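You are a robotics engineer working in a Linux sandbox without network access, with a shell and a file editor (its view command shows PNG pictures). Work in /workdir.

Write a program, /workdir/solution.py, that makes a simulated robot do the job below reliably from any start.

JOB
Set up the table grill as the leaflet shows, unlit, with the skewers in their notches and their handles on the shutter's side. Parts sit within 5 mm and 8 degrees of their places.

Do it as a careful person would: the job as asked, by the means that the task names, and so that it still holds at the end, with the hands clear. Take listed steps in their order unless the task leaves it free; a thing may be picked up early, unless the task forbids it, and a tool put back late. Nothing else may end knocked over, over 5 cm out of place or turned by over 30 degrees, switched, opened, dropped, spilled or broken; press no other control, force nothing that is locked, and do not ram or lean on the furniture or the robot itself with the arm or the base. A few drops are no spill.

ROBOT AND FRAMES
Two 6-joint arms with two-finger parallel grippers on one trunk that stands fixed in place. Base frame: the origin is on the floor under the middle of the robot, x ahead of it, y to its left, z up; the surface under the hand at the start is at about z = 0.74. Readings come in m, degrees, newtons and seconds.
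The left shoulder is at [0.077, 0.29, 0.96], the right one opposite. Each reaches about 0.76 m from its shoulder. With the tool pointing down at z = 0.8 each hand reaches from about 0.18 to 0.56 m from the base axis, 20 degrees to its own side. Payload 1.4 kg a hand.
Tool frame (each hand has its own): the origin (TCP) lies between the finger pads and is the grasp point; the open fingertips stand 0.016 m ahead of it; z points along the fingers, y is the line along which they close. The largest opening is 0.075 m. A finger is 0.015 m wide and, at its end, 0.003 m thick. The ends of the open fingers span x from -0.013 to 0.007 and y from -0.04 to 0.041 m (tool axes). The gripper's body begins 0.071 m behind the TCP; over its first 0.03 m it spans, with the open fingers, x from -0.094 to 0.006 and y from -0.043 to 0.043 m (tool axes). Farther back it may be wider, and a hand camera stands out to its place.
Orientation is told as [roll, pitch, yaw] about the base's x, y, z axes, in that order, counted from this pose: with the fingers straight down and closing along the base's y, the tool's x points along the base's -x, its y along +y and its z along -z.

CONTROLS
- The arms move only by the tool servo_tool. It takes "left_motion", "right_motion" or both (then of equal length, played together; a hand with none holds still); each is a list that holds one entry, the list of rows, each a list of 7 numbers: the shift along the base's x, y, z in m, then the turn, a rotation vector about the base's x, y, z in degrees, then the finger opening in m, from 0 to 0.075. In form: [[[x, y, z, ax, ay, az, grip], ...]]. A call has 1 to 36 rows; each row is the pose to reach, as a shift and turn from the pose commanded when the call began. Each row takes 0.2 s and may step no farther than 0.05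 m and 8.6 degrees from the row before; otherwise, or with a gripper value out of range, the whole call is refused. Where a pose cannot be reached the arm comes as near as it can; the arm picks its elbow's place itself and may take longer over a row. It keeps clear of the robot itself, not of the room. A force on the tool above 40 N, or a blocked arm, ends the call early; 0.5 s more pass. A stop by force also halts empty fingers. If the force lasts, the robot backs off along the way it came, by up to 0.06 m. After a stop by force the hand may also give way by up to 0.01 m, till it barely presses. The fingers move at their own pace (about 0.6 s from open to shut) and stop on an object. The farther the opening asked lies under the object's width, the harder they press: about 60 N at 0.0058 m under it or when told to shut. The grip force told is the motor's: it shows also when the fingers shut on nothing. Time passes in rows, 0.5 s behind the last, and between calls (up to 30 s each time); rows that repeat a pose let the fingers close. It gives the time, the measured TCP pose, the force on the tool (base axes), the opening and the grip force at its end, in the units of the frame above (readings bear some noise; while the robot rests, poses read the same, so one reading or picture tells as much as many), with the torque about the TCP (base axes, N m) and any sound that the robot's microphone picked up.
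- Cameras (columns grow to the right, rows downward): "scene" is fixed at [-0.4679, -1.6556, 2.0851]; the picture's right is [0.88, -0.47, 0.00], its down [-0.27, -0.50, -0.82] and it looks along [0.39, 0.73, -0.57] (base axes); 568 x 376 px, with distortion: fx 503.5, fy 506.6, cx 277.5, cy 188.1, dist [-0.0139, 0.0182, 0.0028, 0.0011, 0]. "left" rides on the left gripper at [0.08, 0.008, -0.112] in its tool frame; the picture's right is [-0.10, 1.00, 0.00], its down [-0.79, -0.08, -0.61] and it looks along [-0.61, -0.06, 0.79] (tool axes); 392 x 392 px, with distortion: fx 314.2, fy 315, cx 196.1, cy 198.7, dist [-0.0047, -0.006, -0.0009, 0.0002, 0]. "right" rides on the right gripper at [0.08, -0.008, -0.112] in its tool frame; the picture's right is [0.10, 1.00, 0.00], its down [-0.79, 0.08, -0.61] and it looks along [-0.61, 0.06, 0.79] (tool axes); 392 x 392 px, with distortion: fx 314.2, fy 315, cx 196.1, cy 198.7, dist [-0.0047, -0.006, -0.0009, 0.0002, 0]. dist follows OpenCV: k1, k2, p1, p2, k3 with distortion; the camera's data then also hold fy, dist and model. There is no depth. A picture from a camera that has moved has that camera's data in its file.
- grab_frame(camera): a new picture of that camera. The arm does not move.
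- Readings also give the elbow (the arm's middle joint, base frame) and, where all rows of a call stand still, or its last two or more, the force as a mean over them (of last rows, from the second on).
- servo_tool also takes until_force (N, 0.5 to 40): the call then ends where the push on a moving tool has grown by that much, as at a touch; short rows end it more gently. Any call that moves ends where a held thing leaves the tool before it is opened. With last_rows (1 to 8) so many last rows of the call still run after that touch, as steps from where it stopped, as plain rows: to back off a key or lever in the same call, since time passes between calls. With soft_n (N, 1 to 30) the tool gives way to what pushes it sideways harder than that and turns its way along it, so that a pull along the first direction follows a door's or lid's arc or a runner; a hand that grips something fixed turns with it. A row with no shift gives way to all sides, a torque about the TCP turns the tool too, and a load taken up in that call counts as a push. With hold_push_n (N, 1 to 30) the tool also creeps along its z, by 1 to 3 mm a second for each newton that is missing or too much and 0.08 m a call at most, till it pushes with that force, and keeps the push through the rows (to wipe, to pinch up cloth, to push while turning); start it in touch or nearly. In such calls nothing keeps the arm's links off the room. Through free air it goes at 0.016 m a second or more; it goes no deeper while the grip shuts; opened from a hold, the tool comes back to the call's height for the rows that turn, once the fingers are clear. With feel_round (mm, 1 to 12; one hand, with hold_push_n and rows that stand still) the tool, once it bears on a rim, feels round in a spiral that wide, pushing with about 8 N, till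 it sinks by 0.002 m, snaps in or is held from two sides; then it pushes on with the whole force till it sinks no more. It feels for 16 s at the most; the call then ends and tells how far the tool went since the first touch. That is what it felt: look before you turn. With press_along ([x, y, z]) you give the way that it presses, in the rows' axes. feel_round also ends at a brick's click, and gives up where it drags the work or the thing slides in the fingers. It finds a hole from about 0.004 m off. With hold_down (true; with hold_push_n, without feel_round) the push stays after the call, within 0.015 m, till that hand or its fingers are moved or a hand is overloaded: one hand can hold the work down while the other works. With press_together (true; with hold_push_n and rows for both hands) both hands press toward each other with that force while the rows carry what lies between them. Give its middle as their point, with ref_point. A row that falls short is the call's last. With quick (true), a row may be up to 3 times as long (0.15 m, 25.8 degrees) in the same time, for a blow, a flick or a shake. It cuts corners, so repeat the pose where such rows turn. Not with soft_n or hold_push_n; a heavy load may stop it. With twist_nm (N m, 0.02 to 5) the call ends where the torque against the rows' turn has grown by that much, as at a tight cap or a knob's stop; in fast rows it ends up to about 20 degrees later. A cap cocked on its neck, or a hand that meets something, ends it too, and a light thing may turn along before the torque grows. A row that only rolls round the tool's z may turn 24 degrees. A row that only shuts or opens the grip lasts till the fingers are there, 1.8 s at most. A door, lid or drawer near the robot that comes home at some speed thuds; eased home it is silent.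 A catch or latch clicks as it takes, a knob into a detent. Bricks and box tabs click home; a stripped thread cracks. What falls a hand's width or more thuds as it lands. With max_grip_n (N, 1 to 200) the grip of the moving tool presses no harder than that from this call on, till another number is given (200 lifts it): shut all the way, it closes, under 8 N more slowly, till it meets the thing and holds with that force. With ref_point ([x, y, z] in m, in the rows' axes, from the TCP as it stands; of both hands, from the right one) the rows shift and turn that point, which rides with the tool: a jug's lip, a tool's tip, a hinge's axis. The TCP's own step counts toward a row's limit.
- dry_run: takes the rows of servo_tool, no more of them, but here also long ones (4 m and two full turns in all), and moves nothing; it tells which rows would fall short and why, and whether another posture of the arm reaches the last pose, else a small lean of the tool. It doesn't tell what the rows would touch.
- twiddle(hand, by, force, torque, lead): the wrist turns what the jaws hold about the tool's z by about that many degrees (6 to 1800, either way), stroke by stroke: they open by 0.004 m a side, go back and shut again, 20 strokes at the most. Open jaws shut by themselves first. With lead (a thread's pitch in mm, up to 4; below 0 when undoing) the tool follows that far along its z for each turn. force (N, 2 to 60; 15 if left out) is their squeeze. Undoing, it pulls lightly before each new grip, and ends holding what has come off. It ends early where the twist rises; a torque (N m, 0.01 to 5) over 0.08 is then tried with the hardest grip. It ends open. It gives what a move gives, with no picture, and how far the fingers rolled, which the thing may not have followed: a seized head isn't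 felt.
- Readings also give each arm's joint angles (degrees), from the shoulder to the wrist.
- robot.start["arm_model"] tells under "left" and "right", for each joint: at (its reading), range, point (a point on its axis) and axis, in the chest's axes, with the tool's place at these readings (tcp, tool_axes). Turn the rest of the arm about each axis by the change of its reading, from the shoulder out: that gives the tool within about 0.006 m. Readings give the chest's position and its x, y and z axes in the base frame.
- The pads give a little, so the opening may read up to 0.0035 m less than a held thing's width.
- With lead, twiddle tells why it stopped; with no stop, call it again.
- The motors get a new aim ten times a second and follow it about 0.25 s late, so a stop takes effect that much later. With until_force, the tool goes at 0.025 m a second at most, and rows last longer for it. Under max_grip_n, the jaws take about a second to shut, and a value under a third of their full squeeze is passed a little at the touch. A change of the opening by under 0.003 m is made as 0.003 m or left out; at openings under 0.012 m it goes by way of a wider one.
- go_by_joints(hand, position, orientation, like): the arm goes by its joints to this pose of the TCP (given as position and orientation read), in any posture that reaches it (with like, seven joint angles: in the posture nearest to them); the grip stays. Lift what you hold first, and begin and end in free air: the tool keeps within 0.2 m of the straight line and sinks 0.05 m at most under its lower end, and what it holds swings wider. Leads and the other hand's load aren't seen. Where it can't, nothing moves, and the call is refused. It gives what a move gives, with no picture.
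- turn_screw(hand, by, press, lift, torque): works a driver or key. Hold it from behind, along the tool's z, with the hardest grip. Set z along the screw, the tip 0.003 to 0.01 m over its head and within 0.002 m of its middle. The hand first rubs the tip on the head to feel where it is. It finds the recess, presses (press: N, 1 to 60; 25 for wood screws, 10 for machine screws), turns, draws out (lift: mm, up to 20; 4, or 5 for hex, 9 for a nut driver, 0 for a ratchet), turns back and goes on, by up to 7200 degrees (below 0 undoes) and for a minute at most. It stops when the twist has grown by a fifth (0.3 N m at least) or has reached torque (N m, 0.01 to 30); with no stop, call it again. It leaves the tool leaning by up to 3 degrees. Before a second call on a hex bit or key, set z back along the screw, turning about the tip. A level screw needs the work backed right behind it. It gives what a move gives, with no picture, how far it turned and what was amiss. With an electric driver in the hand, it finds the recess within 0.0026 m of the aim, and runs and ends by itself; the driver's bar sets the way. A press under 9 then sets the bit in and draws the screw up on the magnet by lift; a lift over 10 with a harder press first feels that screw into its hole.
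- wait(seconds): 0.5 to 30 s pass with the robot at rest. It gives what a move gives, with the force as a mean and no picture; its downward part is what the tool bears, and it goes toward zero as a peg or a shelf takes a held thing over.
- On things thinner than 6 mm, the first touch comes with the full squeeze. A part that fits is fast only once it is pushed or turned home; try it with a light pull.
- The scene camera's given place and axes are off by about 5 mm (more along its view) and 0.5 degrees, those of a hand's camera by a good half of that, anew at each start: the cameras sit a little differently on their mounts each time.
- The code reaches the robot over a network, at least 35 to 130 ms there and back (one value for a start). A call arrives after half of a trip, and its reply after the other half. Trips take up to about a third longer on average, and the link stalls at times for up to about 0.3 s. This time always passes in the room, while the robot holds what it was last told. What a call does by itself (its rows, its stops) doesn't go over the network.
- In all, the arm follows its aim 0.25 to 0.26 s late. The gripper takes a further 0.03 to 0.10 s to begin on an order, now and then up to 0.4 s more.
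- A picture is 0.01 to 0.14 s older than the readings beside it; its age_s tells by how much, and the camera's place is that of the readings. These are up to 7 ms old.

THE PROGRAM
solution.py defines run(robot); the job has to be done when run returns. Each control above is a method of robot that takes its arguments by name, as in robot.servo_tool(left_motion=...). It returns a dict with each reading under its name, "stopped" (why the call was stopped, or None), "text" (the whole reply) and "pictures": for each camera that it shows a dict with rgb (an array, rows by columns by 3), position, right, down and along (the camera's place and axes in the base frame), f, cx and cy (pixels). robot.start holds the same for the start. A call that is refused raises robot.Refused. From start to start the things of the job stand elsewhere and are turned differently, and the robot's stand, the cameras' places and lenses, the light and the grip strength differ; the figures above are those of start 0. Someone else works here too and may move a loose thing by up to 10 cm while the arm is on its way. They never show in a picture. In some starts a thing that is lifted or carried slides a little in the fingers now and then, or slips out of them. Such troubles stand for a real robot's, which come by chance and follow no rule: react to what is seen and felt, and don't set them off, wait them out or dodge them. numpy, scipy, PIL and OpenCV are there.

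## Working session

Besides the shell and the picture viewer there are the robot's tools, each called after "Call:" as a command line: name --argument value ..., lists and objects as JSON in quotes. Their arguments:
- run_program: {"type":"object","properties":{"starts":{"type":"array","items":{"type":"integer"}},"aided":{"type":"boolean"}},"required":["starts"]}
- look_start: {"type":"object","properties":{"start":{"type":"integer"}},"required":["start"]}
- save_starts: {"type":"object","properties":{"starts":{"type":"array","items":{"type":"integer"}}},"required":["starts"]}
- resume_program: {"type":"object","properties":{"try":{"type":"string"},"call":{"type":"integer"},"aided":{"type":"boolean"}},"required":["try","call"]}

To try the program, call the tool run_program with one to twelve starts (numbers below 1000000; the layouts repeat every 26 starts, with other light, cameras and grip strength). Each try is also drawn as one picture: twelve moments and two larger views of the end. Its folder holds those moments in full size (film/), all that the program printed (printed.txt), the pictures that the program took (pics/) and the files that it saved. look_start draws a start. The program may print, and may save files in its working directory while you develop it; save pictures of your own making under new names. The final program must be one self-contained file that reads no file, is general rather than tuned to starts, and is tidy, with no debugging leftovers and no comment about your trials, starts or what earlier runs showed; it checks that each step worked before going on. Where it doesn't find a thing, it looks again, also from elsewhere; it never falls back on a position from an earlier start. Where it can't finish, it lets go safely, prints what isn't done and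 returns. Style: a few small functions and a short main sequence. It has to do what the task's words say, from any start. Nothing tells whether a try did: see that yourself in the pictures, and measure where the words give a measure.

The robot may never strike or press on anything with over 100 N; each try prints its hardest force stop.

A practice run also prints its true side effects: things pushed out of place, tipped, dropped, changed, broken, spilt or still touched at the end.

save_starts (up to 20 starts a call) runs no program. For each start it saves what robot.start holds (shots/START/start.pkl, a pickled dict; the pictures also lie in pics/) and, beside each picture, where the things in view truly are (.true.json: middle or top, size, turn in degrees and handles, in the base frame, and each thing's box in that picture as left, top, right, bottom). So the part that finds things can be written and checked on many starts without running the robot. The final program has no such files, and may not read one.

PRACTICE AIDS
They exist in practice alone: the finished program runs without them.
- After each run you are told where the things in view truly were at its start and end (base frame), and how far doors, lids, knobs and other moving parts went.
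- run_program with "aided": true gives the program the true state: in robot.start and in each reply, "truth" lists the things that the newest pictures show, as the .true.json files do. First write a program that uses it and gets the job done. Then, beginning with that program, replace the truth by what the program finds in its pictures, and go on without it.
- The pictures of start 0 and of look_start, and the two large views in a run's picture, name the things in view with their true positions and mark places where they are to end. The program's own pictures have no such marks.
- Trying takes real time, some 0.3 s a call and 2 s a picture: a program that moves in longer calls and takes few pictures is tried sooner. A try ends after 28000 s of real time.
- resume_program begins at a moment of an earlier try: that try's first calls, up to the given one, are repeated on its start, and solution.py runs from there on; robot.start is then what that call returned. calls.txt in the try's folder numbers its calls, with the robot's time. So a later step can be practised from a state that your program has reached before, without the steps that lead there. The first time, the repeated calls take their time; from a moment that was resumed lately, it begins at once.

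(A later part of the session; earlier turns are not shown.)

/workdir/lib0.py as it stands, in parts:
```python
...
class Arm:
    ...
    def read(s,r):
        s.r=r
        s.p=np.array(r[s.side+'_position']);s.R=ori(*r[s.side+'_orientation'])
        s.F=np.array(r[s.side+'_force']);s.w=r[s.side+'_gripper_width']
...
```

```bash
cd /workdir; cat src/f_bench.py src/g_grip.py
```

```text
# ---------------------------------------------------------------- the robot at its work place

PARKED = np.array([0, -25, 95, 84, 0, 0]) * DEG
KIT = ['leaflet', 'platter', 'holder', 'pan'] + 2 * ['grate', 'rail', 'leek'] + 3 * ['chicken'] + 4 * ['charcoal']
LYING = six((5, 5, 0.3), (0.3, 0.3, 5))  # the doubt about a thing on the table whose place is known roughly
# How closely each kind comes to rest at its place.
RESTING = {
    'shutter': six((0.9, 0.8, 0.3), (1.5, 0.3, 0.8)),
    'pan': six((1.5, 1.5, 0.3), (0.3, 0.3, 0.7)),
    'grate': six((1.5, 1, 0.3), (0.3, 0.3, 1)),
    'charcoal': six((3, 3, 0.4), (4, 0.7, 3)),
    'rail': six((2, 0.5, 0.3), (2, 0.2, 0.3)),
    'chicken': six((2, 1, 0.5), (5, 0.4, 0.7)),
}
RESTING['leek'] = RESTING['chicken']


class Bench:
    """Both arms and all the things that they have found."""

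    def __init__(self, robot):
        self.arms = [Arm(robot, side) for side in ('left', 'right')]
        self.grill, self.site, self.things, self.failed_grips = None, None, [], []
        for arm in self.arms:
            arm.find_fingertips(arm.lens)

    def obstacles(self, arm, without=None):
        fixed = [(SHAPES['trunk'], np.eye(4)), (SHAPES['shoulders'], np.eye(4))]
        fixed += [(SHAPES['hand'], other.pose_for(BELIEF.values, PARKED)) for other in self.arms if other is not arm]
        if not self.grill:
            return fixed + [(SHAPES['unknown'], np.eye(4))]
        site = self.grill.pose if self.site is None else self.site
        fixed += [(SHAPES['grill'], self.grill.pose), (SHAPES['beyond'], site)] + [(SHAPES['unsurveyed'], site)] * (not self.things)
        return fixed + [(thing.shape, thing.pose) for thing in self.things if thing not in (without, arm.held)]

    def screens(self):
        """What hides the table from the cameras."""
        return [(SHAPES['trunk'].boxes, shift(0.012)), (self.grill.shape.bounds[None], self.grill.pose)]

    def nearest_arm(self, thing):
        return min(self.arms, key=lambda arm: norm(thing.middle - arm.foot.base[:3, 3]))

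    def go(self, arm, joints):
        """Takes an arm to these joint angles, once the other one is out of the way."""
        for other in self.arms:
            if other is not arm and norm(other.joints - PARKED) > 0.1:
                other.play(route(other, PARKED, self.obstacles(other)))
        arm.play(route(arm, joints, self.obstacles(arm)), 0.7 if arm.held else 1.0)

    def best_look(self, arm, tools, worth):
        """A shot from that one of the tool's poses which is worth most; None if none is worth anything."""
        joints = arm.joints_for(tools[arm.slack(tools) > 3 * DEG][:350])
        joints = joints[arm_room(arm, joints, self.obstacles(arm)) > 0.022]
        if len(joints):
            ranks = worth(arm.pose_for(BELIEF.values, joints)) * np.exp(-0.06 * norm(joints - arm.joints, axis=1))
            if ranks.max() > 0:
                self.go(arm, joints[ranks.argmax()])
                return arm.look()

    def look_at(self, arm, thing, distances=(0.15, 0.33), near=None, unlike=()):
        """A telling shot of a thing: from close to the tool's pose near, if given, and from other sides than unlike."""
        if near is None:
            tools = viewpoints(thing.middle + RNG.normal(size=(50, 3)) * (0.02, 0.02, 0), *distances)
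        else:
            moves = RNG.uniform((-1, -1, 0, -1, -1, -1), 1, (350, 6)) * six((90, 90, 100), 20) * RNG.uniform(size=(350, 1))
            tools = shift(*near[:3, 3]) @ twist(moves) @ shift(*-near[:3, 3]) @ near
        screens = [(SHAPES['trunk'].boxes, np.eye(4))] + [(other.shape.cores, other.pose) for other in [self.grill]
                                                          if other is not thing]

        def worth(tools):
            away = 0 if near is None else norm(untwist(inv(near) @ tools) / six(200, 60), axis=1)
            eyes = (tools @ inv(arm.pose) @ arm.camera.pose)[:, :3, 3]
            apart = np.prod([np.minimum(norm(eyes - shot.eye[:3, 3], axis=1), 0.13) for shot in unlike], 0)
            return precision(arm, tools, thing, screens) * np.exp(-away) * apart
        shot = self.best_look(arm, tools, worth)
        if not shot:
            raise Trouble('no way to look at the %s' % thing.kind)
        return shot

    def sight(self, shot, thing, pose=None):
        return shot.sight(thing, [self.grill] + self.things, pose)

    def locate(self, shot, thing, least=0.5, leeways=()):
        return shot.locate(thing, [self.grill] + self.things, least, leeways) >= least

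    def check_grill(self, shot):
        """Refines the grill's place and the arm's calibration; tells whether the shot agrees with them."""
        count = len(self.sight(shot, self.grill).points)
        return count < 60 or self.locate(shot, self.grill, 0.6, [LYING] * (count > 200)) or count < 200

    def find_grill(self):
        """Makes sure of the grill's place; searches for it if it is not there."""
        arm = max(self.arms, key=lambda arm: norm(arm.joints - PARKED))
        if self.grill and any(self.locate(self.look_at(arm, self.grill, (0.25, 0.45)), self.grill, 0.68, [LYING]) for _ in range(2)):
            return
        known, self.grill = self.grill, None
        grill = known or Thing('grill', np.eye(4), LYING)
        for attempt in range(12):
            arm = self.arms[attempt % 3 == 1]
            spot = np.array([(0.5, 0.1, 0.82), (0.5, -0.05, 0.82), (0.42, 0.35, 0.82)][attempt % 3])
            area = spot + RNG.normal(size=(60, 3)) * (0.06, 0.1, 0)
            shot = self.best_look(arm, viewpoints(spot + RNG.normal(size=(50, 3)) * 0.03, 0.27, 0.42), lambda tools: np.sqrt(
                in_sight(arm, tools, area, [])).mean(1) * (abs(tools[:, Y, 3]) < 0.34))
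            if shot and self.recognise_grill(shot, grill):
                self.site = grill.pose if self.site is None else self.site
                return
        self.grill = known
        raise Trouble('the grill was not found')

    def recognise_grill(self, shot, grill):
        """Whether the shot shows the grill and closer looks bear it out."""
        spread = np.diag(six((20, 20, 12), (3, 3, 5)) ** 2)
        guesses = [(*fit([shot.sight(grill, pose=pose)], spread), pose) for _, pose in grill_guesses(shot)]
        move, _, share, pose = max(guesses, key=lambda guess: guess[2])
        pose, before = pose @ twist(move), (grill.base, BELIEF.values.copy(), BELIEF.spread.copy())
        grill.put(shift(*pose[:2, 3], TABLE) @ turn(Z, np.arctan2(pose[Y, X], pose[X, X])), six((50, 50, 0.1), (0.1, 0.1, 20)))
        if share >= 0.7 and len(shot.sight(grill).points) > 600 and shot.locate(grill, least=0.7, start=pose) >= 0.7:
            self.grill = grill
            if all(self.locate(self.look_at(shot.arm, grill, (0.22, 0.4)), grill, 0.68) for _ in range(2)):
                return True
        self.grill, (grill.base, BELIEF.values, BELIEF.spread) = None, before
        return False

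    def survey(self, wanted):
        """Looks over the whole work place until the wanted kinds of things are found there."""
        x, y = combinations(np.arange(-0.46, 0.41, 0.025), np.arange(-0.26, 0.29, 0.025))
        spots, shots = apply(self.site, np.c_[x, y, np.full(len(x), 0.01)])[(y < 0.21) | (x < -0.25)], []
        spots = spots[box_distance(apply(inv(self.grill.pose), spots), self.grill.shape.bounds[None])[:, 0] > 0.015]
        for enough in (0.55, 0.75, 0.9):
            seen = np.zeros(len(spots))
            for arm in sorted(self.arms, key=lambda arm: -norm(arm.joints - PARKED)):
                self.sweep(arm, spots, seen, enough, shots)
            found = detect(shots, self.site, wanted, self.screens())
            if len(found) == len(wanted):
                break
        return found, shots

    def sweep(self, arm, spots, seen, enough, shots):
        """Takes shots until the arm's side of the spots has been seen well enough."""
        mine = norm(spots - arm.foot.base[:3, 3], axis=1) < norm(spots - arm.foot.base[:3, 3] * (1, -1, 1), axis=1) + 0.04

        def gain(tools):
            return (in_sight(arm, tools, spots[mine], self.screens()).clip(0, enough) - seen[mine]).clip(0).sum(1) - 1.5
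        if not any(shot.arm is arm for shot in shots) and mine.sum() > 20:
            shots.append(self.look_at(arm, self.grill, (0.22, 0.45)))
            self.check_grill(shots[-1])
        for _ in range(10):
            open_spots = spots[mine & (seen < enough)]
            shot = len(open_spots) and self.best_look(arm, viewpoints(open_spots, 0.24, 0.44), gain)
            if not shot:
                return
            self.check_grill(shot)
            np.maximum(seen, in_sight(arm, arm.pose[None], spots, self.screens())[0], out=seen)
            shots.append(shot)

    def find_things(self):
        """Finds all that lies on the table, afresh."""
        kept = [thing for thing in self.things if thing.carrier is self.grill or thing.kind == 'leaflet']
        wanted = list((Counter(KIT) - Counter(thing.kind for thing in kept)).elements())
        found, shots = self.survey(wanted)
        self.things = kept
        for kind, pose, _ in found:
            if kind in SKEWERS and any(covers(*other[:2], pose[None, :3, 3]) for other in found if other[0] == 'platter'):
                pose = shift(z=4 * MM) @ pose
            self.things.append(Thing(kind, pose @ turn(X, -30 * DEG * (kind == 'leaflet')), LYING))
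        for thing in self.things:
            if thing not in kept and thing.kind != 'leaflet':
                self.locate(max(shots, key=lambda shot: len(shot.sight(thing, [self.grill]).points) / norm(
                    shot.eye[:3, 3] - thing.middle) ** 0.5), thing, 0.55)
        if not any(thing.kind == 'shutter' for thing in kept):
            self.things += [Thing('shutter', shift(z=4 * MM), RESTING['shutter'], thing) for thing in self.things
                            if thing.kind == 'holder']


# ---------------------------------------------------------------- choosing a grip

PAD = np.array([0.5, 0, 11]) * MM  # the spot on the fingers that is set on the part
# For each kind its grips: places along the part, height, turn of the jaws, width between them, and a cost.
GRIPS = {
    'shutter': [((0,), 41, 0, 6, 0)],
    'pan': [((0,), 15, 0, 5.4, 0), ((0,), 15, 90, 36, 0.5)],
    'grate': [((0,), 16, 0, 7.2, 0), ((0,), 16, 90, 31, 0.5)],
    'charcoal': [((0,), 11, 0, 25, 0), ((-24, 24), 11, 0, 24, 0.6), ((-34, 34), 11, 0, 22, 4)],
    'rail': [((0,), 16, 0, 9, 0.3), ((-22, 22), 18, 0, 9, 0)],
    'chicken': [((0,), 11.5, 0, 28, 0), ((-23, 25), 11.5, 0, 28, 0.7), ((-92, -78), 10.5, 0, 9, 6)],
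}
GRIPS['leek'] = GRIPS['chicken']
ROUND = ('charcoal', *SKEWERS)  # leaning jaws right other parts as they shut; these stay as they lie
NEVER = 50  # the cost of what is not to be tried
BACK = 0.06  # how far before the grip the hand stops to look


Grips = namedtuple('Grips', 'spots holds widths costs awkward')


@lru_cache(maxsize=None)
def grips(kind):
    """Each grip's spot on the part, the tool's pose at that spot, the part's width there, and the grip's costs:
    at any rate, and for setting the part into the grill."""
    rows = [(x, z, yaw + flip, lean, tilt, width, cost + (tilt / 40) ** 2 * (1 + (tilt < 0)) + (lean / 18) ** 2,
             (kind in SKEWERS) * (30 * (width < 10) + (max(abs(tilt) - 25, 0) / 10) ** 2 + (lean / 15) ** 2))
            for xs, z, yaw, width, cost in GRIPS[kind] for x in xs for flip in (0, 180)
            for lean in (range(-40, 41, 10) if kind in ROUND else [0]) for tilt in range(-40, 56, 5)]
    x, z, yaw, lean, tilt, *rest = (np.array(rows) * (MM, MM, DEG, DEG, DEG, MM, 1, 1)).T
    return Grips(shift(x, 0, z) @ turn(Z, yaw), turn(X, lean) @ turn(Y, -tilt) @ DOWN @ shift(*-PAD), *rest)


@lru_cache(maxsize=None)
def releases(kind):
    """Poses in which a part may be let go, seen from its place, and their costs."""
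    if kind == 'shutter':
        lean, depth = np.array([(6, 14), (9, 12), (12, 9), (15, 7), (18, 5)]).T
        poses = shift(0, 4.7 * MM, (28.4 - depth) * MM) @ turn(X, lean * DEG) @ shift(y=-3 * MM)
        return poses, (lean / 12) ** 2
    if kind == 'rail':
        lean, depth = combinations(np.arange(-12, 25, 4), (7, 10))
        depth = np.minimum(depth, 70 / (abs(lean) + 1)) * MM
        poses = shift(z=13.4 * MM - depth / 2) @ turn(X, lean * DEG) @ shift(z=-depth / 2)
        return poses, (lean / 8) ** 2 + 0.7 * (depth < 8 * MM)
    most, ease = (32, 16) if kind in SKEWERS else (12, 9 if kind == 'charcoal' else 5)
    lean, drop = combinations(np.linspace(-most, most, 7 + 4 * (kind in SKEWERS)), np.array((1, 4, 8, 13, 20)) - 2 * (kind == 'charcoal'))
    shape = SHAPES[kind]
    rolled = shift(y=-shape.middle[Z] * lean * DEG * (kind == 'charcoal'))  # it rolls back as it settles
    poses = rolled @ shift(z=shape.middle[Z]) @ turn(X, lean * DEG) @ shift(z=-shape.middle[Z])
    sunk = 0 if kind in SKEWERS else -apply(poses, shape.skin)[..., Z].min(1)
    return shift(z=drop * MM + sunk) @ poses, (lean / ease) ** 2 + (drop / 6) ** 2


class Stop:
    """The ways to have the hand at one end of a carry; in the table of their costs, rows are grips and columns variants.

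    For rows and columns, ways gives the tool's poses, where it comes from, its openings and further costs.
    Reach and clearance are checked only for the ways that come into question.
    """

    def __init__(self, arm, part, pose, costs, ways, obstacles, wanted):
        self.arm, self.part, self.pose, self.ways, self.obstacles, self.wanted = arm, part, pose, ways, obstacles, wanted
        self.costs, self.checked, self.least = np.float32(costs), np.zeros(costs.shape, bool), costs.min(1)

    def best(self, grip):
        """The tool's pose, where it comes from and its opening, in the grip's cheapest variant."""
        return [values[0] for values in self.ways([grip], [self.costs[grip].argmin()])[:3]]

    def check(self, totals):
        """Whether the best way has been checked, given each grip's cost for the whole carry; if not, more ways are."""
        if self.checked[totals.argmin(), self.costs[totals.argmin()].argmin()]:
            return True
        ranks = np.where(self.checked, np.inf, self.costs + np.float32(totals - self.least)[:, None]).ravel()
        count = min(48 + self.checked.sum() // 3, 1500, np.sum(~self.checked))
        batch = np.unravel_index(np.argpartition(ranks, count - 1)[:count], self.costs.shape)
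        tools, approaches, openings, costs = self.ways(*batch)
        slack, room = self.arm.slack(tools) / DEG, np.full(count, self.wanted)
        for share in np.linspace(0, 1, 8) ** 2:
            good = np.flatnonzero((slack > 0) & (room > self.wanted - 5 * MM))
            poses = shift(*share * approaches[good].T) @ tools[good]
            room[good] = np.minimum(room[good], hand_room(poses, openings[good], self.obstacles) - (self.arm.slack(poses) < 0))
        lack = (self.wanted - room) / (5 * MM)
        self.costs[batch] += np.where((slack > 0) & (lack < 1), costs + (1 - slack / 8).clip(0) ** 2 + 4 * lack ** 2, NEVER)
        self.checked[batch], self.least = True, self.costs.min(1)
        return False


def pick_stop(bench, arm, part, pose):
    """Ways to take a part that lies at the pose, with jaws that may come askew or leaning."""
    spots, holds, widths, costs, _ = grips(part.kind)
    leans, skews = ([0], range(-50, 51, 10)) if part.kind in ROUND else (range(-24, 25, 8), range(-20, 21, 10))
    lean, skew, spare = combinations(leans, skews, (8, 16))
    slants, failed = turn(Z, skew * DEG) @ turn(X, lean * DEG), inv(np.reshape(bench.failed_grips, (-1, 1, 4, 4)))

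    def ways(rows, columns):
        tools = pose @ spots[rows] @ slants[columns] @ holds[rows]
        openings = (widths[rows] / np.cos(skew * DEG)[columns] + (spare + 0.4 * abs(skew))[columns] * MM).clip(0, OPEN)
        downward = np.stack(np.broadcast_arrays(5.5 * MM, openings / 2 + 2.5 * MM, TIP), -1) * abs(tools[:, Z, :3])
        rise = pose[Z, 3] + 4 * MM - tools[:, Z, 3] + downward.sum(-1)  # keeps the tips off the table
        rise = rise.clip(0, np.minimum(widths[rows] / 5, 5 * MM))
        tools = shift(z=rise) @ tools
        alike = sum(np.exp(-norm(untwist(back @ tools) / six(25, 20), axis=-1) ** 2) for back in failed)
        return tools, -BACK * tools[:, :3, Z], openings, (rise / (4 * MM)) ** 2 + 2 * alike
    costs = costs[:, None] + (lean / 12) ** 2 + (skew / 12) ** 2 + 0.3 * (spare < 16)
    return Stop(arm, part, pose, costs, ways, bench.obstacles(arm, part) + [(Shape(part.shape.cores / MM), pose)], 5.5 * MM)


def place_stop(bench, arm, part, place):
    """Ways to bring a part to a place: as it is held, or else in each of its grips."""
    if part is arm.held:
        holds, widths, extra = (inv(part.pose) @ arm.pose)[None], np.array([arm.width + 1.5 * MM]), np.zeros(1)
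    else:
        spots, holds, widths, _, extra = grips(part.kind)
        holds, extra = spots @ holds, extra * (place[Z, 3] > TABLE + 0.01)
    poses, costs = releases(part.kind)
    if part.kind not in SKEWERS:
        poses, costs = np.vstack([poses, poses @ turn(Z, np.pi)]), np.r_[costs, costs]
    poses, spare = place @ np.vstack([poses, poses]), np.repeat((4, 10), len(poses)) * MM
    slant = {'shutter': 1, 'charcoal': 0.5}.get(part.kind, 0)
    rises = (slant * poses[:, :3, Z] + (0, 0, 1 - slant)) * np.maximum(TABLE + 0.115 - poses[:, Z, 3], 0.03)[:, None]

    def ways(rows, columns):
        return poses[columns] @ holds[rows], rises[columns], widths[rows] + spare[columns], 0
    return Stop(arm, part, place, extra[:, None] + np.r_[costs + 0.4, costs], ways, bench.obstacles(arm, part), 4 * MM)


def cheapest(plans, limit=NEVER):
    """The cheapest plan's cost, its first carry and the grip for that. A plan is a list of carries, a carry of stops."""
    while True:
        totals = [[sum(stop.least for stop in carry) for carry in plan] for plan in plans]
        costs = [sum(map(np.min, total)) + 4 * (len(total) - 1) for total in totals]
        best = np.argmin(costs)
        if costs[best] >= NEVER == limit:
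            raise Trouble('no way to handle the %s' % plans[0][0][0].part.kind)
        if costs[best] >= limit:
            return np.inf, None, None
        if all([stop.check(total) for carry, total in zip(plans[best], totals[best]) for stop in carry]):
            return costs[best], plans[best][0], totals[best][0].argmin()
```

```bash
cd /workdir; cat src/h_hand.py src/i_slide.py src/j_main.py
```

```text
# ---------------------------------------------------------------- taking and placing

# The leaflet's steps: each part's kind and its place, seen from the grill.
STEPS = ([('shutter', shift(0, -70.2 * MM, 16.6 * MM)), ('pan', shift(0, 0, 20.5 * MM))]
         + [('grate', shift(x * MM, 0, 46 * MM)) for x in (-57.5, 57.5)]
         + [('charcoal', shift(x * MM, y * MM, 51.3 * MM)) for y in (23.5, -23.5) for x in (-56, 56)]
         + [('rail', shift(0, y * MM, 86.6 * MM)) for y in (43, -43)]
         + [(kind, shift(x * MM, 0.7 * MM, 95.6 * MM) @ turn(Z, 90 * DEG)) for kind, x in zip(3 * SKEWERS, range(-88, 89, 44))])
# How a part is fed into its guides, one corner first: the height of their mouth and how deep the corner dips; then,
# along x and y, the part's slant, how far it first keeps off the low side, and how far it is then pressed towards it.
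GUIDES = {
    'shutter': (45, 4, (8, 0), (3, 0), (3.5, 0)),
    'pan': (46, 6, (3, 8), (4, 4), (6, 6)),
    'grate': (100, 6, (0, 7), (0, 4), (0, 5)),
    'rail': (100, 3.5, (0, 14), (0, 3.5), (0, 6.5)),
}
ASTRAY = six(4, 4), six(10, 10)  # how far a part may lie from where it was put
SQUEEZE = {'chicken': 10, 'leek': 10, 'charcoal': 30}  # newtons; the other parts bear the full grip


def free_spots(bench, part, count):
    """Places in easy reach where a part may be set down for a new grip: on the table or, the pan, across the grill."""
    x, y, yaw = RNG.uniform((*WORK_PLACE[::2], -np.pi), (*WORK_PLACE[1::2], np.pi), (4000, 3)).T
    spots = bench.site @ shift(x, y) @ turn(Z, yaw)
    reach = np.min([norm(spots[:, :2, 3] - arm.foot.base[:2, 3], axis=1) for arm in bench.arms], 0)
    spots = spots[(reach < 0.54) & (spots[:, X, 3] > 0.26)]
    points = apply(shift(z=0.03) @ spots, part.shape.skin)
    room = clearance(points, 0.0, [(shape, shift(z=0.03) @ pose) for shape, pose in bench.obstacles(bench.arms[0], part)])
    room *= apply(inv(bench.site), points)[..., Y].min(1) > WORK_PLACE[2] + 0.03
    order = np.argsort(-room.clip(0, 0.022), kind='stable')
    rim = bench.grill.pose @ shift(np.array((-0.06, 0, 0.06)), 0, 0.1) @ turn(Z, 90 * DEG)
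    return np.vstack([rim[:3 * (part.kind == 'pan')], spots[order[room[order] > 0.01]]])[:count]


def plan_carry(bench, parts, place):
    """The first carry of the best way to get one of the parts to the place, and the grip for it."""
    ends = {arm: place_stop(bench, arm, parts[0], place) for arm in bench.arms}
    picks = [pick_stop(bench, arm, part, part.pose) for part in parts for arm in bench.arms]
    plans = [[(pick, ends[pick.arm])] for pick in picks]
    if cheapest(plans, 7)[0] > 7 and parts[0].kind != 'shutter':
        _, (easiest,), _ = cheapest([[(pick,)] for pick in picks])
        for spot in free_spots(bench, easiest.part, 12):
            firsts = [(pick, place_stop(bench, pick.arm, pick.part, spot)) for pick in picks if pick.part is easiest.part]
            seconds = [(pick_stop(bench, arm, easiest.part, spot), ends[arm]) for arm in bench.arms]
            plans += itertools.product(firsts, seconds)
    return cheapest(plans)[1:]


def lifted(tool, pose):
    """The tool's pose once it has lifted a part at this pose clear of the table or of the grill."""
    return shift(z=0.04 if pose[Z, 3] < TABLE + 0.01 else max(TABLE + 0.115 - pose[Z, 3], 0.04)) @ tool


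def find_again(bench, shot, part, doubt):
    """Finds a part near where it was. The shutter is told best by its holder."""
    was, thing = part.middle, part.carrier or part
    if thing is bench.grill:
        found = bench.check_grill(shot) and bench.locate(shot, part)
    else:
        BELIEF.widen(thing.slots, doubt)
        found = bench.locate(shot, thing, 0.6, [3 * LYING]) and (thing is part or bench.locate(shot, part))
    if not found or norm(part.middle - was) > 0.02:
        raise Trouble('the %s is not where it was' % part.kind)


def reach_for(bench, pick, grip):
    """Brings the open hand before a part and looks closely; tells whether there is still room for the grip."""
    arm, part, doubt = pick.arm, pick.part, LYING / 2
    tool, _, opening = pick.best(grip)
    way = inv(pick.pose) @ tool @ shift(z=-np.array([0, 0.01, 0.025, BACK]))
    planned = hand_room(part.pose @ way, opening, bench.obstacles(arm)).min()
    if (tool[:3, :3] @ SIGHT_LINE)[Z] > -0.6:  # so flat a view tells little of the part's distance
        find_again(bench, bench.look_at(arm, part), part, doubt)
        doubt = LYING / 8
    arm.set_grip(opening)
    bench.go(arm, arm.joints_for(part.pose @ way[-1]))
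    shot = arm.look()
    find_again(bench, shot, part, doubt)
    for other in bench.things:
        if other is not part and other.carrier is None and other.kind != 'leaflet' and hand_room(
                tool[None], opening, [(other.shape, other.pose)])[0] < 0.015 and len(bench.sight(shot, other).points) > 50:
            bench.locate(shot, other, 0.7, [LYING])
    room = hand_room(part.pose @ way, opening, bench.obstacles(arm)).min()
    return room > min(planned - 0.5 * MM, 3.5 * MM) and arm.slack(part.pose @ way).min() > -DEG


def take(bench, pick, grip):
    """Grips the part before the hand and lifts it."""
    arm, part, grasp = pick.arm, pick.part, inv(pick.pose) @ pick.best(grip)[0]
    spot, hold, width, *_ = (table[grip] for table in grips(part.kind))
    bench.failed_grips.append(part.pose @ grasp)
    for back in (0.025, 0.008):
        if arm.move(part.pose @ grasp @ shift(z=-back)) > 8 * MM:
            raise Trouble('something is in the way to the %s' % part.kind)
        if back > 0.01:
            find_again(bench, arm.look(), part, LYING / 8)
    if arm.move(part.pose @ grasp) > 5 * MM:
        raise Trouble('the fingers did not get round the %s' % part.kind)
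    pose, up = turn(Y, untwist(inv(arm.pose) @ part.pose @ grasp)[3 + Y]) @ inv(hold), lifted(arm.pose, part.pose)
    pose[:3, 3] = (inv(arm.pose) @ part.pose @ spot)[:3, 3] * (1, 0, 1)
    arm.set_grip(0, max_grip_n=SQUEEZE.get(part.kind, 200))
    if not 0.9 * width - 4 * MM < arm.width < width + 6 * MM:
        raise Trouble('the %s was not gripped well' % part.kind)
    arm.held, part.origin = part, part.pose
    part.put(pose @ inv(spot), six(0.3, 0.5) if part.kind in GUIDES else six(0.6, 1.5), arm)
    BELIEF.widen(part.slots, sliding(part, 1.5, 1.2))
    arm.move(up)
    bench.failed_grips.pop()


def sliding(part, millimetres, degrees):
    """The doubt about a held part that may slide and swivel between the pads; a round one may also roll and slew.

    Its distance from the camera gets little of it: the camera can hardly tell that.
    """
    across, depth = part.base[Y, :3] ** 2, (SIGHT_LINE @ part.base[:3, :3]) ** 2
    return six((1.1 - across - depth) * millimetres, np.maximum(across, 0.5 * (part.kind in ROUND)) * degrees)


def look_with_load(bench, shot):
    """Finds how the held part lies between the pads, and where the grill is."""
    part = shot.arm.held
    bench.locate(shot, part, 0.5, [sliding(part, 3.5, 4), sliding(part, 7, 12)])
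    if not bench.check_grill(shot):
        raise Trouble('the grill is not where it was')


def entry(part, release, sides, share):
    """The poses that feed a part into its guides, low towards the sides and with a share of its full slant."""
    mouth, dip, slant, off, press = (np.array(measure) * MM for measure in GUIDES[part.kind])
    up = np.r_[np.where(slant, share * sides * np.tan(slant / MM * DEG), release[:2, Z]), 1]
    slanted = release @ twist(np.r_[0, 0, 0, np.cross((0, 0, 1), up @ release[:3, :3])])
    slanted = shift(-0.1 * release[X, 3], 0, mouth - dip - apply(slanted, part.shape.foot)[:, Z].min()) @ slanted
    level = shift(-0.1 * release[X, 3], 0, max(mouth - dip - 2 * MM - apply(release, part.shape.foot)[:, Z].max(), 0)) @ release
    off, press = np.multiply((-off, press), min(share, 1) * sides)
    return np.array([shift(*off, dip + 5 * MM) @ slanted, shift(*off) @ slanted, shift(*press) @ slanted, shift(*press) @ level])


def way_in(bench, arm, release):
    """The poses of the held part, seen from the grill, from just over its place to within its guides, if it has any."""
    part = arm.held
    if part.kind not in GUIDES or norm(release[:2, 3]) > 0.08 or release[Z, 3] > (GUIDES[part.kind][0] + 20) * MM:
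        return [shift(z=5 * MM) @ release]

    def cost(choice):
        tools = bench.grill.pose @ entry(part, release, *choice) @ inv(part.pose) @ arm.pose
        room, slack = hand_room(tools, arm.width, bench.obstacles(arm)).min(), arm.slack(tools).min()
        return max(4 - room / MM, 0) ** 2 + 2 * max(2 - slack / DEG, 0) ** 2 + 12 * abs(choice[1] - 1) + RNG.uniform()
    choices = itertools.product(np.array([(1, 1), (1, -1), (-1, 1), (-1, -1)]), (1, 0.6, 0.2, 1.4, 1.8))
    choice = min(choices, key=cost)
    log('  entry', choice)
    return entry(part, release, *choice)


def lower(bench, arm, release, rise):
    """Takes the held part down to a pose seen from the grill; tells whether it got there."""
    def aim(pose):
        return bench.grill.pose @ pose @ inv(arm.held.pose) @ arm.pose

    def miss(pose):
        return apply(inv(bench.grill.pose) @ arm.held.pose, arm.held.shape.foot) - apply(pose, arm.held.shape.foot)
    (first, *inside), way = way_in(bench, arm, release), rise @ bench.grill.pose[:3, :3] / rise[Z]
    bench.go(arm, arm.joints_for(aim(shift(*way * max(release[Z, 3] + rise[Z] - first[Z, 3], 0.025)) @ first)))
    arm.move(aim(shift(*way * 0.018) @ first))
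    look_with_load(bench, arm.look())
    for height in (7 * MM, 0):
        if arm.move(aim(shift(*way * height) @ first)) > 8 * MM:
            return False
    if inside:
        arm.move(*map(aim, inside), pace=0.08, touch=True)
        log('  inside', miss(inside[-1]).mean(0) * 1000, 'top %.1f' % (miss(inside[-1])[:, Z].max() * 1000))
        if miss(inside[-1])[:, Z].mean() > 6 * MM:
            return False
    for pose in shift(z=np.arange(0, (inside or [first])[-1][Z, 3] - release[Z, 3] + 1e-6, 0.018)[::-1]) @ release:
        arm.move(aim(pose), pace=0.25, touch=True)
        if miss(pose)[:, Z].mean() > 6 * MM:
            return False
    BELIEF.widen(arm.held.slots, sliding(arm.held, 0.3, 2 * (arm.held.kind in SKEWERS)))
    look_with_load(bench, arm.look())
    log('  bottom', arm.held.kind, miss(release).mean(0) * 1000, 'top %.1f' % (miss(release)[:, Z].max() * 1000))
    for _ in range(3):
        off = miss(release).mean(0) * (1, arm.held.kind not in GUIDES, 0)
        if arm.held.kind in ('rail', *ROUND) and 1.2 * MM < norm(off) < 6 * MM > miss(release)[:, Z].max():
            arm.aim = None
            arm.move(shift(*bench.grill.pose[:3, :3] @ -off) @ arm.pose)
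            log('  nudged', miss(release).mean(0) * 1000)
    return miss(release)[:, Z].max() < 6 * MM and norm(miss(release).mean(0)[:2]) < (5 if inside else 2.5) * MM


def put(bench, arm, places, limit=NEVER):
    """Brings the held part to the handiest of the places and lets it go."""
    part, places = arm.held, inv(bench.grill.pose) @ places

    def plan():
        cost, (stop,), _ = cheapest([[(place_stop(bench, arm, part, place),)] for place in bench.grill.pose @ places])
        if cost > limit:
            raise Trouble('the %s lies awkwardly in the hand' % part.kind)
        return inv(bench.grill.pose) @ stop.pose, *stop.best(0)
    for _ in range(4):
        place, tool, rise, opening = plan()
        on_table = place[Z, 3] < 5 * MM
        look_with_load(bench, arm.look() if on_table else bench.look_at(arm, bench.grill, near=shift(*rise) @ tool))
        place, tool, rise, opening = plan()
        release = inv(bench.grill.pose) @ tool @ inv(arm.pose) @ part.pose
        log('  release', s6(inv(place) @ release), 'opening %.0f' % (opening * 1000))
        if lower(bench, arm, release, rise):
            return let_go(bench, arm, place @ turn(Z, np.pi * (release[X, :2] @ place[X, :2] < 0)), opening, rise)
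        arm.move(shift(*rise * min((TABLE + 0.125 - part.pose[Z, 3]) / rise[Z], 1)) @ arm.pose)
    raise Trouble('the %s does not go into its place' % part.kind)


def let_go(bench, arm, place, opening, rise):
    part, arm.held = arm.held, None
    if place[Z, 3] > 5 * MM:
        part.put(place, RESTING[part.kind], bench.grill)
    else:
        part.put(bench.grill.pose @ place, LYING)
    arm.set_grip(opening)
    arm.move(shift(*rise) @ arm.pose)
    arm.set_grip(OPEN if hand_room(arm.pose[None], OPEN, bench.obstacles(arm))[0] > 5 * MM else opening)


def inspect(bench, arm, part):
    """Finds where a part has come to rest in the grill, from more sides if that does not seem to be its place."""
    place, shots, sights = part.base, [], []
    for _ in range(4):
        shots.append(bench.look_at(arm, part, unlike=shots))
        if bench.check_grill(shots[-1]):
            sights.append(bench.sight(shots[-1], part, bench.grill.pose @ place))
            move, left, share, _ = fit_with_leeway(sights, np.diag(RESTING[part.kind] ** 2), ASTRAY)
            log('  inspect', part.kind, '%.2f' % share, s6(twist(move)))
            part.put(place @ twist(move), np.sqrt(np.diag(left)) + six(0.5, 0.3), bench.grill)
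            if len(sights) > (part.kind in ROUND) and seated(part) and share > 0.85 - 0.1 * len(sights) or (
                    len(sights) >= 3 and share > 0.55):
                return
    bench.things.remove(part)
    raise Trouble('the %s is not where it was put' % part.kind)


def seated(part, places=STEPS):
    """Whether a part sits at one of the places that are meant for its kind."""
    if getattr(part.carrier, 'kind', None) != 'grill':
        return False
    poses = inv([place for kind, place in places if kind == part.kind]) @ inv(part.carrier.pose) @ part.pose
    along = poses[:, X, X] if part.kind in SKEWERS else abs(poses[:, X, X])
    askew, tilt = (4, 5) if part.kind in GUIDES else (6, 30)
    off = norm(apply(poses, part.shape.middle[None])[:, 0] - part.shape.middle, axis=1)
    return np.any((off < min(3.8 + 0.4 * part.corrections, 5) * MM) & (along > np.cos(askew * DEG)) & (poses[:, Z, Z] > np.cos(tilt * DEG)))


# ---------------------------------------------------------------- making room by sliding the grill

# Where the grill's walls may be pinched: along the front and at the ends.
PINCHES = shift(*np.array([(-80, 0, 80, -122, 122), (-58, -58, -58, 0, 0), [91] * 5]) * MM) @ turn(Z, np.r_[0, 0, 0, 90, 90] * DEG)
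PINCH_OPENING = 32 * MM
FOOTING = 90 * MM  # how far from its middle the grill's weight rests, which tells how it turns as it is dragged


def hardship(bench, parts, pose):
    """How hard each of the parts would be to take if the grill stood at the pose and the other parts were gone."""
    trial = copy(bench)
    trial.grill, trial.things = SimpleNamespace(pose=pose), [thing for thing in bench.things if thing.kind not in GRIPS]
    costs = [cheapest([[(pick_stop(trial, arm, part, part.pose),)] for arm in bench.arms], 35)[0] for part in parts]
    return np.clip(costs, 5, 35)


def slides(bench):
    """The free slides that leave the grill near its site: each an arm, its grasp, and the poses that the grill passes."""
    others = [thing for thing in bench.things if thing.carrier is not bench.grill]
    others = [(thing.shape, shift(z=0.03) @ thing.pose) for thing in others]
    flip, tilt = combinations((0, np.pi), np.array((0, 10, 20, 30, 40)) * DEG)
    for pinch, heading, length in itertools.product(PINCHES, np.linspace(0, -np.pi, 7), (0.026, 0.041)):
        x, y = length * np.cos(heading), length * np.sin(heading)
        move = np.array([x, y, 0, 0, 0, (pinch[X, 3] * y - pinch[Y, 3] * x) / FOOTING ** 2])
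        path = bench.grill.pose @ twist(np.linspace(0 * move, move, 5))
        total = untwist(inv(bench.site) @ path[-1])
        if norm(total[:2]) > 0.043 or abs(total[5]) > 22 * DEG or clearance(
                apply(shift(z=0.03) @ path[1:], bench.grill.shape.skin), 0.0, others).min() < 6 * MM:
            continue
        for arm, grasp in itertools.product(bench.arms, pinch @ turn(Z, flip) @ turn(Y, -tilt) @ DOWN @ shift(*-PAD)):
            way = path[0] @ grasp @ shift(z=-np.array([0, 0.02, BACK]))
            if arm.slack(np.vstack([way, path @ grasp])).min() > 4 * DEG and hand_room(
                    way, PINCH_OPENING, bench.obstacles(arm)).min() > 4 * MM:
                yield arm, grasp, path
                break


def slide(bench, arm, grasp, path):
    grill, lag = bench.grill, np.zeros(3)
    arm.set_grip(PINCH_OPENING)
    bench.go(arm, arm.joints_for(grill.pose @ grasp @ shift(z=-BACK)))
    if not bench.check_grill(arm.look()) or max(arm.move(grill.pose @ grasp @ shift(z=-back)) for back in (0.015, 0)) > 8 * MM:
        raise Trouble('the fingers did not get round the wall of the grill')
    arm.set_grip(0, max_grip_n=200)
    start = (grill.pose @ grasp - arm.pose)[:3, 3]
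    for _ in range(7):
        arm.move(shift(*lag - start) @ path[-1] @ grasp, pace=0.15, touch=True)
        short = ((path[-1] @ grasp - arm.pose)[:3, 3] - start) * (1, 1, 0)
        lag += short * min(1, 0.011 / norm(short))
        log('  slide short', short * 1000)
        if norm(short) < 3 * MM:
            break
    grill.put(shift(*-short) @ path[-1], LYING * (1, 1, 0.3, 0.3, 0.3, 1))
    arm.move(arm.pose)
    arm.set_grip(PINCH_OPENING)
    arm.move(arm.pose @ shift(z=-BACK))
    bench.find_grill()


def make_room(bench, kinds):
    """Slides the grill a little if it bars the way to parts of these kinds."""
    grill = bench.grill
    parts = [thing for thing in bench.things if thing.kind in kinds and not thing.carrier and box_distance(
        apply(inv(grill.pose), thing.middle[None]), grill.shape.bounds[None]) < 0.13]
    now = hardship(bench, parts, grill.pose)
    barred = [part for part, cost in zip(parts, now) if cost > 11 and hardship(bench, [part], shift(x=9))[0] < cost - 6]
    log('hardship', now, len(barred))
    for choice in sorted(slides(bench), key=lambda choice: hardship(bench, barred, choice[2][-1]).sum())[:3] if barred else ():
        then = hardship(bench, parts, choice[2][-1])
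        log('  after', s6(inv(grill.pose) @ choice[2][-1]), then)
        if then.sum() < now.sum() - 5:
            return slide(bench, *choice)


# ---------------------------------------------------------------- the job

def pending(bench):
    return [(kind, place) for kind, place in STEPS
            if not any(seated(part, [(kind, place)]) for part in bench.things if part.kind == kind)]


def advance(bench, steps):
    """Carries one part to the place of the first of these steps, or to where it can be gripped better."""
    kind, place = steps[0]
    parts = [part for part in bench.things if part.kind == kind and not seated(part)]
    astray = [part for part in parts if part.carrier is bench.grill]
    if not parts:
        raise Trouble('no %s was found' % kind)
    if kind != 'shutter' and [kind for kind, _ in steps].count('rail') == 2:
        make_room(bench, ('rail', *ROUND) if kind in ('charcoal', 'rail') else [kind])
    for part in astray:
        part.corrections += 1
    for _ in range(4):
        (pick, end), grip = plan_carry(bench, astray or parts, bench.grill.pose @ place)
        if reach_for(bench, pick, grip):
            break
    else:
        raise Trouble('no room to grip the %s' % kind)
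    take(bench, pick, grip)
    put(bench, pick.arm, end.pose[None], end.least[grip] + 9)
    if seated(pick.part):
        inspect(bench, pick.arm, pick.part)
    log('PLACED', kind, s6(inv(end.pose) @ pick.part.pose), seated(pick.part))


def back_off(bench):
    """Takes the hands up and out of whatever they have met, and notes what has slipped out of them."""
    for arm in bench.arms:
        if arm.held:
            arm.note(arm.robot.wait(seconds=1.5))
            if arm.width < 2.5 * MM:
                bench.things.remove(arm.held)
                arm.held = None
        if arm.grip == 0 and not arm.held:
            arm.set_grip(arm.width + 8 * MM)
        if arm.pose[Z, 3] < TABLE + 0.13:
            arm.move(lifted(arm.pose, arm.held.pose) if arm.held else arm.pose @ shift(z=-0.04))


def empty_hands(bench):
    for arm in bench.arms:
        if arm.held:
            put(bench, arm, np.vstack([free_spots(bench, arm.held, 60), arm.held.origin[None]]))
        if hand_room(arm.pose[None], OPEN, bench.obstacles(arm))[0] < 5 * MM:
            bench.go(arm, PARKED)
        arm.set_grip(OPEN)


def take_stock(bench):
    """Frees the hands and finds everything afresh."""
    back_off(bench)
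    bench.find_grill()
    empty_hands(bench)
    for part in [part for part in bench.things if part.carrier is bench.grill and not seated(part)]:
        with suppress(Trouble):
            inspect(bench, bench.nearest_arm(part), part)
    bench.find_things()


def finish(bench):
    """Lets go of everything and takes the hands clear."""
    with suppress(*SETBACKS):
        back_off(bench)
        empty_hands(bench)
    for arm in sorted(bench.arms, key=lambda arm: -norm(arm.joints - PARKED)):
        with suppress(*SETBACKS):
            if arm.held:
                bench.go(arm, arm.joints_for(shift(z=0.04) @ arm.held.origin @ inv(arm.held.pose) @ arm.pose))
                arm.send(np.eye(4), shift(z=np.arange(-1, -11, -1) * 5 * MM), until_force=15)
        with suppress(*SETBACKS):
            arm.held = None
            arm.set_grip(max(arm.grip, arm.width + 8 * MM))
            bench.go(arm, PARKED)


def run(robot):
    bench, tries, in_doubt = Bench(robot), Counter(), True
    while pending(bench) and tries[len(pending(bench))] < 8:
        tries[len(pending(bench))] += 1
        try:
            if in_doubt:
                take_stock(bench)
            advance(bench, pending(bench))
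            in_doubt = False
        except SETBACKS as trouble:
            print('Setback:', trouble)
            in_doubt = True
    finish(bench)
    print('Not in place: ' + ', '.join(kind for kind, _ in pending(bench)) if pending(bench) else 'The grill is set up.')
```

```bash
cd /workdir; cat build.py x_dbg.py x_main.py lg.py ov.py ed.py; ls runs
```

```text
import glob,sys
src=''.join(open(f).read() for f in sorted(glob.glob('/workdir/src/[a-y]_*.py')))
open('/workdir/core.py','w').write(src)
if len(sys.argv)>1:
    open('/workdir/solution.py','w').write(src+''.join('\n\n'+open(f).read() for f in sys.argv[1:] if f!='final'))
# ---- debugging harness (not part of the final program)
import pickle,time,os,traceback,sys
from PIL import Image,ImageDraw
np.set_printoptions(precision=1,suppress=True,linewidth=200)
KIND={'ash pan':'pan','fire grate':'grate','charcoal stick':'charcoal','vent shutter':'shutter','skewer rail':'rail','chicken skewer':'chicken','leek skewer':'leek','clay table grill':'grill','shutter holder':'holder','skewer platter':'platter'}
class D: n=0;truth=[];bench=None;t0=time.time();c0=time.process_time();f=None;last=None;rec=[]
def log(*a):
    D.f=D.f or open('log.txt','w');print('[%d]'%D.n,*a,file=D.f,flush=True)
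class Spy:
    def __init__(s,r):s.r=r;s.start=r.start;s.Refused=r.Refused
    def __getattr__(s,k):
        def f(**a):
            r=getattr(s.r,k)(**a);D.n+=1;D.last=r
            D.rec.append((a,{q:v for q,v in r.items() if q not in('pictures','text')}))
            if k=='grab_frame':
                D.truth=r.get('truth',[])
                for t in D.truth:
                    if KIND.get(t['name'])=='grill':D.G=shift(*t['centre'])@turn(Z,t['yaw']*DEG)@shift(0,5.45*MM,-.05)
            if r.get('stopped'):log('STOPPED',r['stopped'])
            for l in r.get('text','').split('\n'):
                if any(w in l for w in('sound','thud','click','heard')):log('TEXT',l[:200])
            return r
        return f
D.G=None
def s6(T):v=untwist(T)/six(1,1);return '(%.1f %.1f %.1f|%.1f %.1f %.1f)'%tuple(v)
def overlay(shot,thing):
    if not hasattr(shot,'im'):shot.im=Image.fromarray(shot.picture['rgb']).resize((784,784),Image.BICUBIC);shot.n=D.n
    b=D.bench;s=shot.sight(thing,[b.grill]+b.things if b and b.grill else []);px=project(shot.picture,apply(s.pose,s.points))
    d=ImageDraw.Draw(shot.im)
    for u,v in px*2+0.5:d.rectangle((u-.5,v-.5,u+.5,v+.5),fill=(0,255,0) if thing.kind!='grill' else (255,0,255))
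    os.makedirs('ov',exist_ok=True);shot.im.save('ov/%03d.jpg'%shot.n,quality=88)
    return len(px)
def true_of(th):
    """the nearest true thing of that kind: its middle in the true grill's frame, and its record"""
    b=D.bench
    if D.G is None or not b.grill:return None
    m=apply(inv(b.grill.pose),th.middle[None])[0]
    tr=[(apply(inv(D.G),np.array([t['centre']]))[0],t) for t in D.truth if KIND.get(t['name'])==th.kind]
    return min(tr,key=lambda p:norm(p[0]-m)) if tr else None
def err(th):
    t=true_of(th)
    if t is None:return ''
    if th.kind=='grill':return (th.pose-D.G)[:3,3]*1000
    return '%s tilt %d'%((apply(inv(D.bench.grill.pose),th.middle[None])[0]-t[0])*1000,t[1]['tilt'])
def off_place(p,t):
    k=KIND[t['name']];d,pl=min(((p-apply(pl,SHAPES[k].middle[None])[0],pl) for kk,pl in STEPS if kk==k),key=lambda d:norm(d[0]))
    if k=='grate':d=d+pl[:3,3]*(1.5/57.5,0,0)
    return d*1000,(t['yaw']-np.arctan2(D.G[Y,X],D.G[X,X])/DEG+90)%180-90,t['tilt']
def truly(th):
    t=true_of(th)
    return '' if t is None else 'TRUE %s yaw %.0f tilt %.0f'%off_place(*t)
_fit=fit
def fit(*a):
    r=_fit(*a);D.shares.append(r[2]);return r
D.shares=[]
_locate=Shot.locate
def locate(shot,thing,others=(),least=0.5,*a,**k):
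    before=inv(shot.eye)@thing.pose;D.shares=[]
    share=_locate(shot,thing,others,least,*a,**k)
    if thing.kind!='hand':
        n=overlay(shot,thing);after=inv(shot.eye)@thing.pose
        log('  loc',shot.arm.side[0],thing.kind,'/'.join('%.2f'%s+'*'*int(s==share and len(D.shares)>1) for s in D.shares),n,'moved',s6(inv(before)@after),'vs truth',err(thing))
    return share
Shot.locate=locate
_fwl=fit_with_leeway
def fit_with_leeway(sights,*a):
    D.shares=[];D.sights=sights;return _fwl(sights,*a)
_inspect=inspect
def inspect(bench,arm,part):
    try:_inspect(bench,arm,part)
    finally:
        for s in D.sights:
            if s.shape is part.shape:overlay(s.view,part)
        log('  inspected',part.kind,'/'.join('%.2f'%s for s in D.shares),'err',err(part),truly(part))
_let_go=let_go
def let_go(bench,arm,place,opening,rise):
    part=arm.held;log('  before release',truly(part))
    if D.G is not None and part.kind=='charcoal':
        arm.set_grip(opening);arm.robot.grab_frame(camera=arm.side);log('  opened',truly(part))
    return _let_go(bench,arm,place,opening,rise)
def verdict(robot):
    """true offsets of what shows at the end"""
    seen={}
    for c in('scene','left','right'):
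        robot.grab_frame(camera=c)
        for t in D.truth:seen[t['name'],tuple(t['centre'])]=t
    out=[]
    for t in seen.values():
        if KIND.get(t['name']) in dict(STEPS):
            d,yaw,tilt=off_place(apply(inv(D.G),np.array([t['centre']]))[0],t);log('END',KIND[t['name']],d,'yaw %.0f tilt %.0f'%(yaw,tilt))
            out.append('%s %.1f'%(KIND[t['name']][:4],norm(d))+(' %d/%d'%(yaw,tilt) if max(abs(yaw),tilt)>4 else ''))
    print(len(out),'seen;',', '.join(sorted(o for o in out if float(o.split()[1])>3 or '/' in o)))
def traced(owner,name,after=None):
    f=getattr(owner,name) if owner else globals()[name]
    def g(*a,**k):
        t=time.process_time()
        try:r=f(*a,**k)
        except Trouble as e:
            if not getattr(e,'told',0):log('TROUBLE in',name,':',e);e.told=1
            raise
        if after:after(r,time.process_time()-t,*a,**k)
        return r
    if owner:setattr(owner,name,g)
    else:globals()[name]=g
traced(Arm,'move',lambda r,t,arm,*a,**k:log('  move miss(base)',(arm.pose-a[-1])[:3,3]*1000,'rot',untwist(inv(a[-1])@arm.pose)[3:]/DEG,'F',arm.force))
traced(Arm,'set_grip',lambda r,t,arm,w,**k:log('  grip %.1f -> %.1f'%(w*1000,arm.width*1000)))
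traced(Bench,'go',lambda r,t,b,arm,j:log('  go',arm.side[0],j/DEG,'miss',(arm.joints-j)/DEG,'%.1fs'%t))
traced(None,'cheapest',lambda r,t,*a,**k:log('  cheapest %.1f %.1fs'%(r[0],t)))
traced(Bench,'find_things',lambda r,t,b:log('things',Counter(t.kind for t in b.things),'%.0fs'%t))
_init=Bench.__init__
def init(b,robot):D.bench=b;_init(b,robot)
Bench.__init__=init
def checkpoint(extra=None):
    b=D.bench;rs=[a.robot for a in b.arms]
    for a in b.arms:a.robot=None
    ids={id(o):i for i,o in enumerate(b.arms+[b.grill]+b.things)}
    def fr(f):return (f.slots,f.base,ids.get(id(f.carrier)))
    st=dict(site=b.site,n=D.n,v=BELIEF.values,s=BELIEF.spread,rng=RNG.bit_generator.state,extra=extra,things=[(t.kind,fr(t)) for t in [b.grill]+b.things],
        arms=[dict(camera=fr(a.camera),held=ids.get(id(a.held)),**{k:getattr(a,k) for k in('joints','grip','width','reading','lens')}) for a in b.arms])
    os.makedirs('ck',exist_ok=True);pickle.dump(st,open('ck/%d.pkl'%D.n,'wb'))
    for a,r in zip(b.arms,rs):a.robot=r
    log('CHECKPOINT',extra,'cpu %.0f wall %.0f'%(time.process_time()-D.c0,time.time()-D.t0))
def restore(st,robot):
    b=Bench.__new__(Bench);D.bench=b;D.n=st['n']
    if robot is not None:robot.start=dict(robot.start,pictures={s:a['lens'] for s,a in zip(('left','right'),st['arms'])})
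    b.arms=[Arm(robot,s) for s in('left','right')];b.failed_grips=[];b.site=st.get('site')
    T=[Thing(k,np.eye(4),LYING) for k,_ in st['things']];b.grill,b.things=T[0],T[1:];objs=b.arms+T
    def fr(f,v):f.slots,f.base,f.carrier=v[0],v[1],None if v[2] is None else objs[v[2]]
    for t,(_,v) in zip(T,st['things']):fr(t,v)
    for a,s in zip(b.arms,st['arms']):
        fr(a.camera,s['camera']);a.held=None if s['held'] is None else objs[s['held']]
        for k in('joints','grip','width','reading','lens'):setattr(a,k,s[k])
    BELIEF.values,BELIEF.spread=st['v'],st['s'];RNG.bit_generator.state=st['rng']
    return b
_run,_advance=run,advance
def advance(bench,steps):
    checkpoint(len(steps));D.carries=getattr(D,'carries',0)+1;_advance(bench,steps)
_print=print
def print(*a,**k):
    if a and a[0]=='Setback:':
        e=a[1];log('FAILED',e);_print(D.n,str(e)[:60])
        if not isinstance(e,Trouble):log(traceback.format_exc())
        D.noway=getattr(D,'noway',0)+('no way to handle' in str(e))
        if D.noway>=2:raise KeyError('gave up')
    else:_print(*a,**k)
def run(robot):
    robot=Spy(robot)
    try:
        try:_run(robot)
        except KeyError as e:
            if 'gave up' not in str(e):raise
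            finish(D.bench)
        print('left',len(pending(D.bench)),'carries',D.carries)
        if D.G is not None:verdict(robot)
    except Exception:
        log(traceback.format_exc());print(traceback.format_exc().splitlines()[-1])
    pickle.dump(D.rec,open('rec.pkl','wb'))
import sys,glob,re
run=glob.glob('/workdir/runs/%03d_start%s'%(int(sys.argv[1]),sys.argv[2]))[0]
for l in open(run+'/log.txt'):
    m=re.match(r'\[(\d+)\]',l)
    if m and any(int(a.split('-')[0])<=int(m[1])<=int(a.split('-')[-1]) for a in sys.argv[3:]) and 'TEXT stopped' not in l:
        l=re.sub(r' +',' ',l.rstrip());l=re.sub(r' rot \[.*?\]','',l).replace('vs truth','T').replace('miss(base) ','').replace('[ ','[')
        print(l[:150])
import sys,glob,os
from sheet import sheet
run=glob.glob('/workdir/runs/%03d_start%s'%(int(sys.argv[1]),sys.argv[2]))[0]
scale=float(os.environ.get('S',0.55));fs=[];lb=[]
for a in sys.argv[3:]:
    raw=a.endswith('r');a=a.rstrip('r');lo,hi=(a.split('-')*2)[:2]
    for n in range(int(lo),int(hi)+1):
        f=glob.glob('%s/ov/%03d.jpg'%(run,n)) if not raw else []
        f=f if not raw else glob.glob('%s/pics/%03d_[lr]*.png'%(run,n))
        if f:fs.append(f[0]);lb.append(n)
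from PIL import Image
s=int(784*scale)
sheet([Image.open(f).resize((s,s),Image.LANCZOS) for f in fs],min(len(fs),max(1,1600//s)),'/workdir/view/a.png',lb)
def sub(f,*pairs):
    f=f if f.startswith('x_') or f.startswith('t') else 'src/'+f
    s=open(f).read()
    for a,b in zip(pairs[::2],pairs[1::2]):
        assert s.count(a)==1,(f,a,s.count(a));s=s.replace(a,b)
    open(f,'w').write(s)
def cut(f,a,b,new):
    f=f if f.startswith('x_') or f.startswith('t') else 'src/'+f
    s=open(f).read();assert s.count(a)==1,(f,a,s.count(a));i=s.index(a);j=s.index(b,i+1) if b else len(s)
    open(f,'w').write(s[:i]+new+s[j:])
002_start1
004_start1
005_start19
006_start19
007_start19
007_start3
008_start0
008_start14
009_start14
009_start16
010_start1
010_start11
010_start12
010_start13
010_start16
010_start2
010_start22
010_start23
010_start3
010_start4
010_start5
010_start8
011_start22
011_start8
012_start0
012_start2
013_start0
013_start4
014_start4
015_start0
015_start1
015_start14
015_start2
015_start3
015_start4
015_start6
015_start7
016_start0
016_start12
016_start14
016_start2
016_start3
016_start4
016_start6
016_start7
017_start0
017_start1
017_start10
017_start12
017_start13
017_start14
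017_start22
017_start3
017_start4
017_start5
017_start6
017_start8
018_start0
018_start6
019_start33
019_start35
019_start36
019_start41
019_start42
019_start43
019_start44
019_start45
019_start46
019_start47
019_start50
019_start51
020_start13
020_start16
020_start17
021_start17
021_start9
022_start52
022_start53
022_start55
022_start57
022_start60
022_start61
022_start63
022_start65
022_start67
022_start69
022_start74
022_start76
```

```bash
cd /workdir; python build.py x_dbg.py x_main.py; python -c "import ast;ast.parse(open('solution.py').read())"; df -h /workdir | tail -1
```

```text
/dev/vda        252G  4.2G   77G   6% /
```

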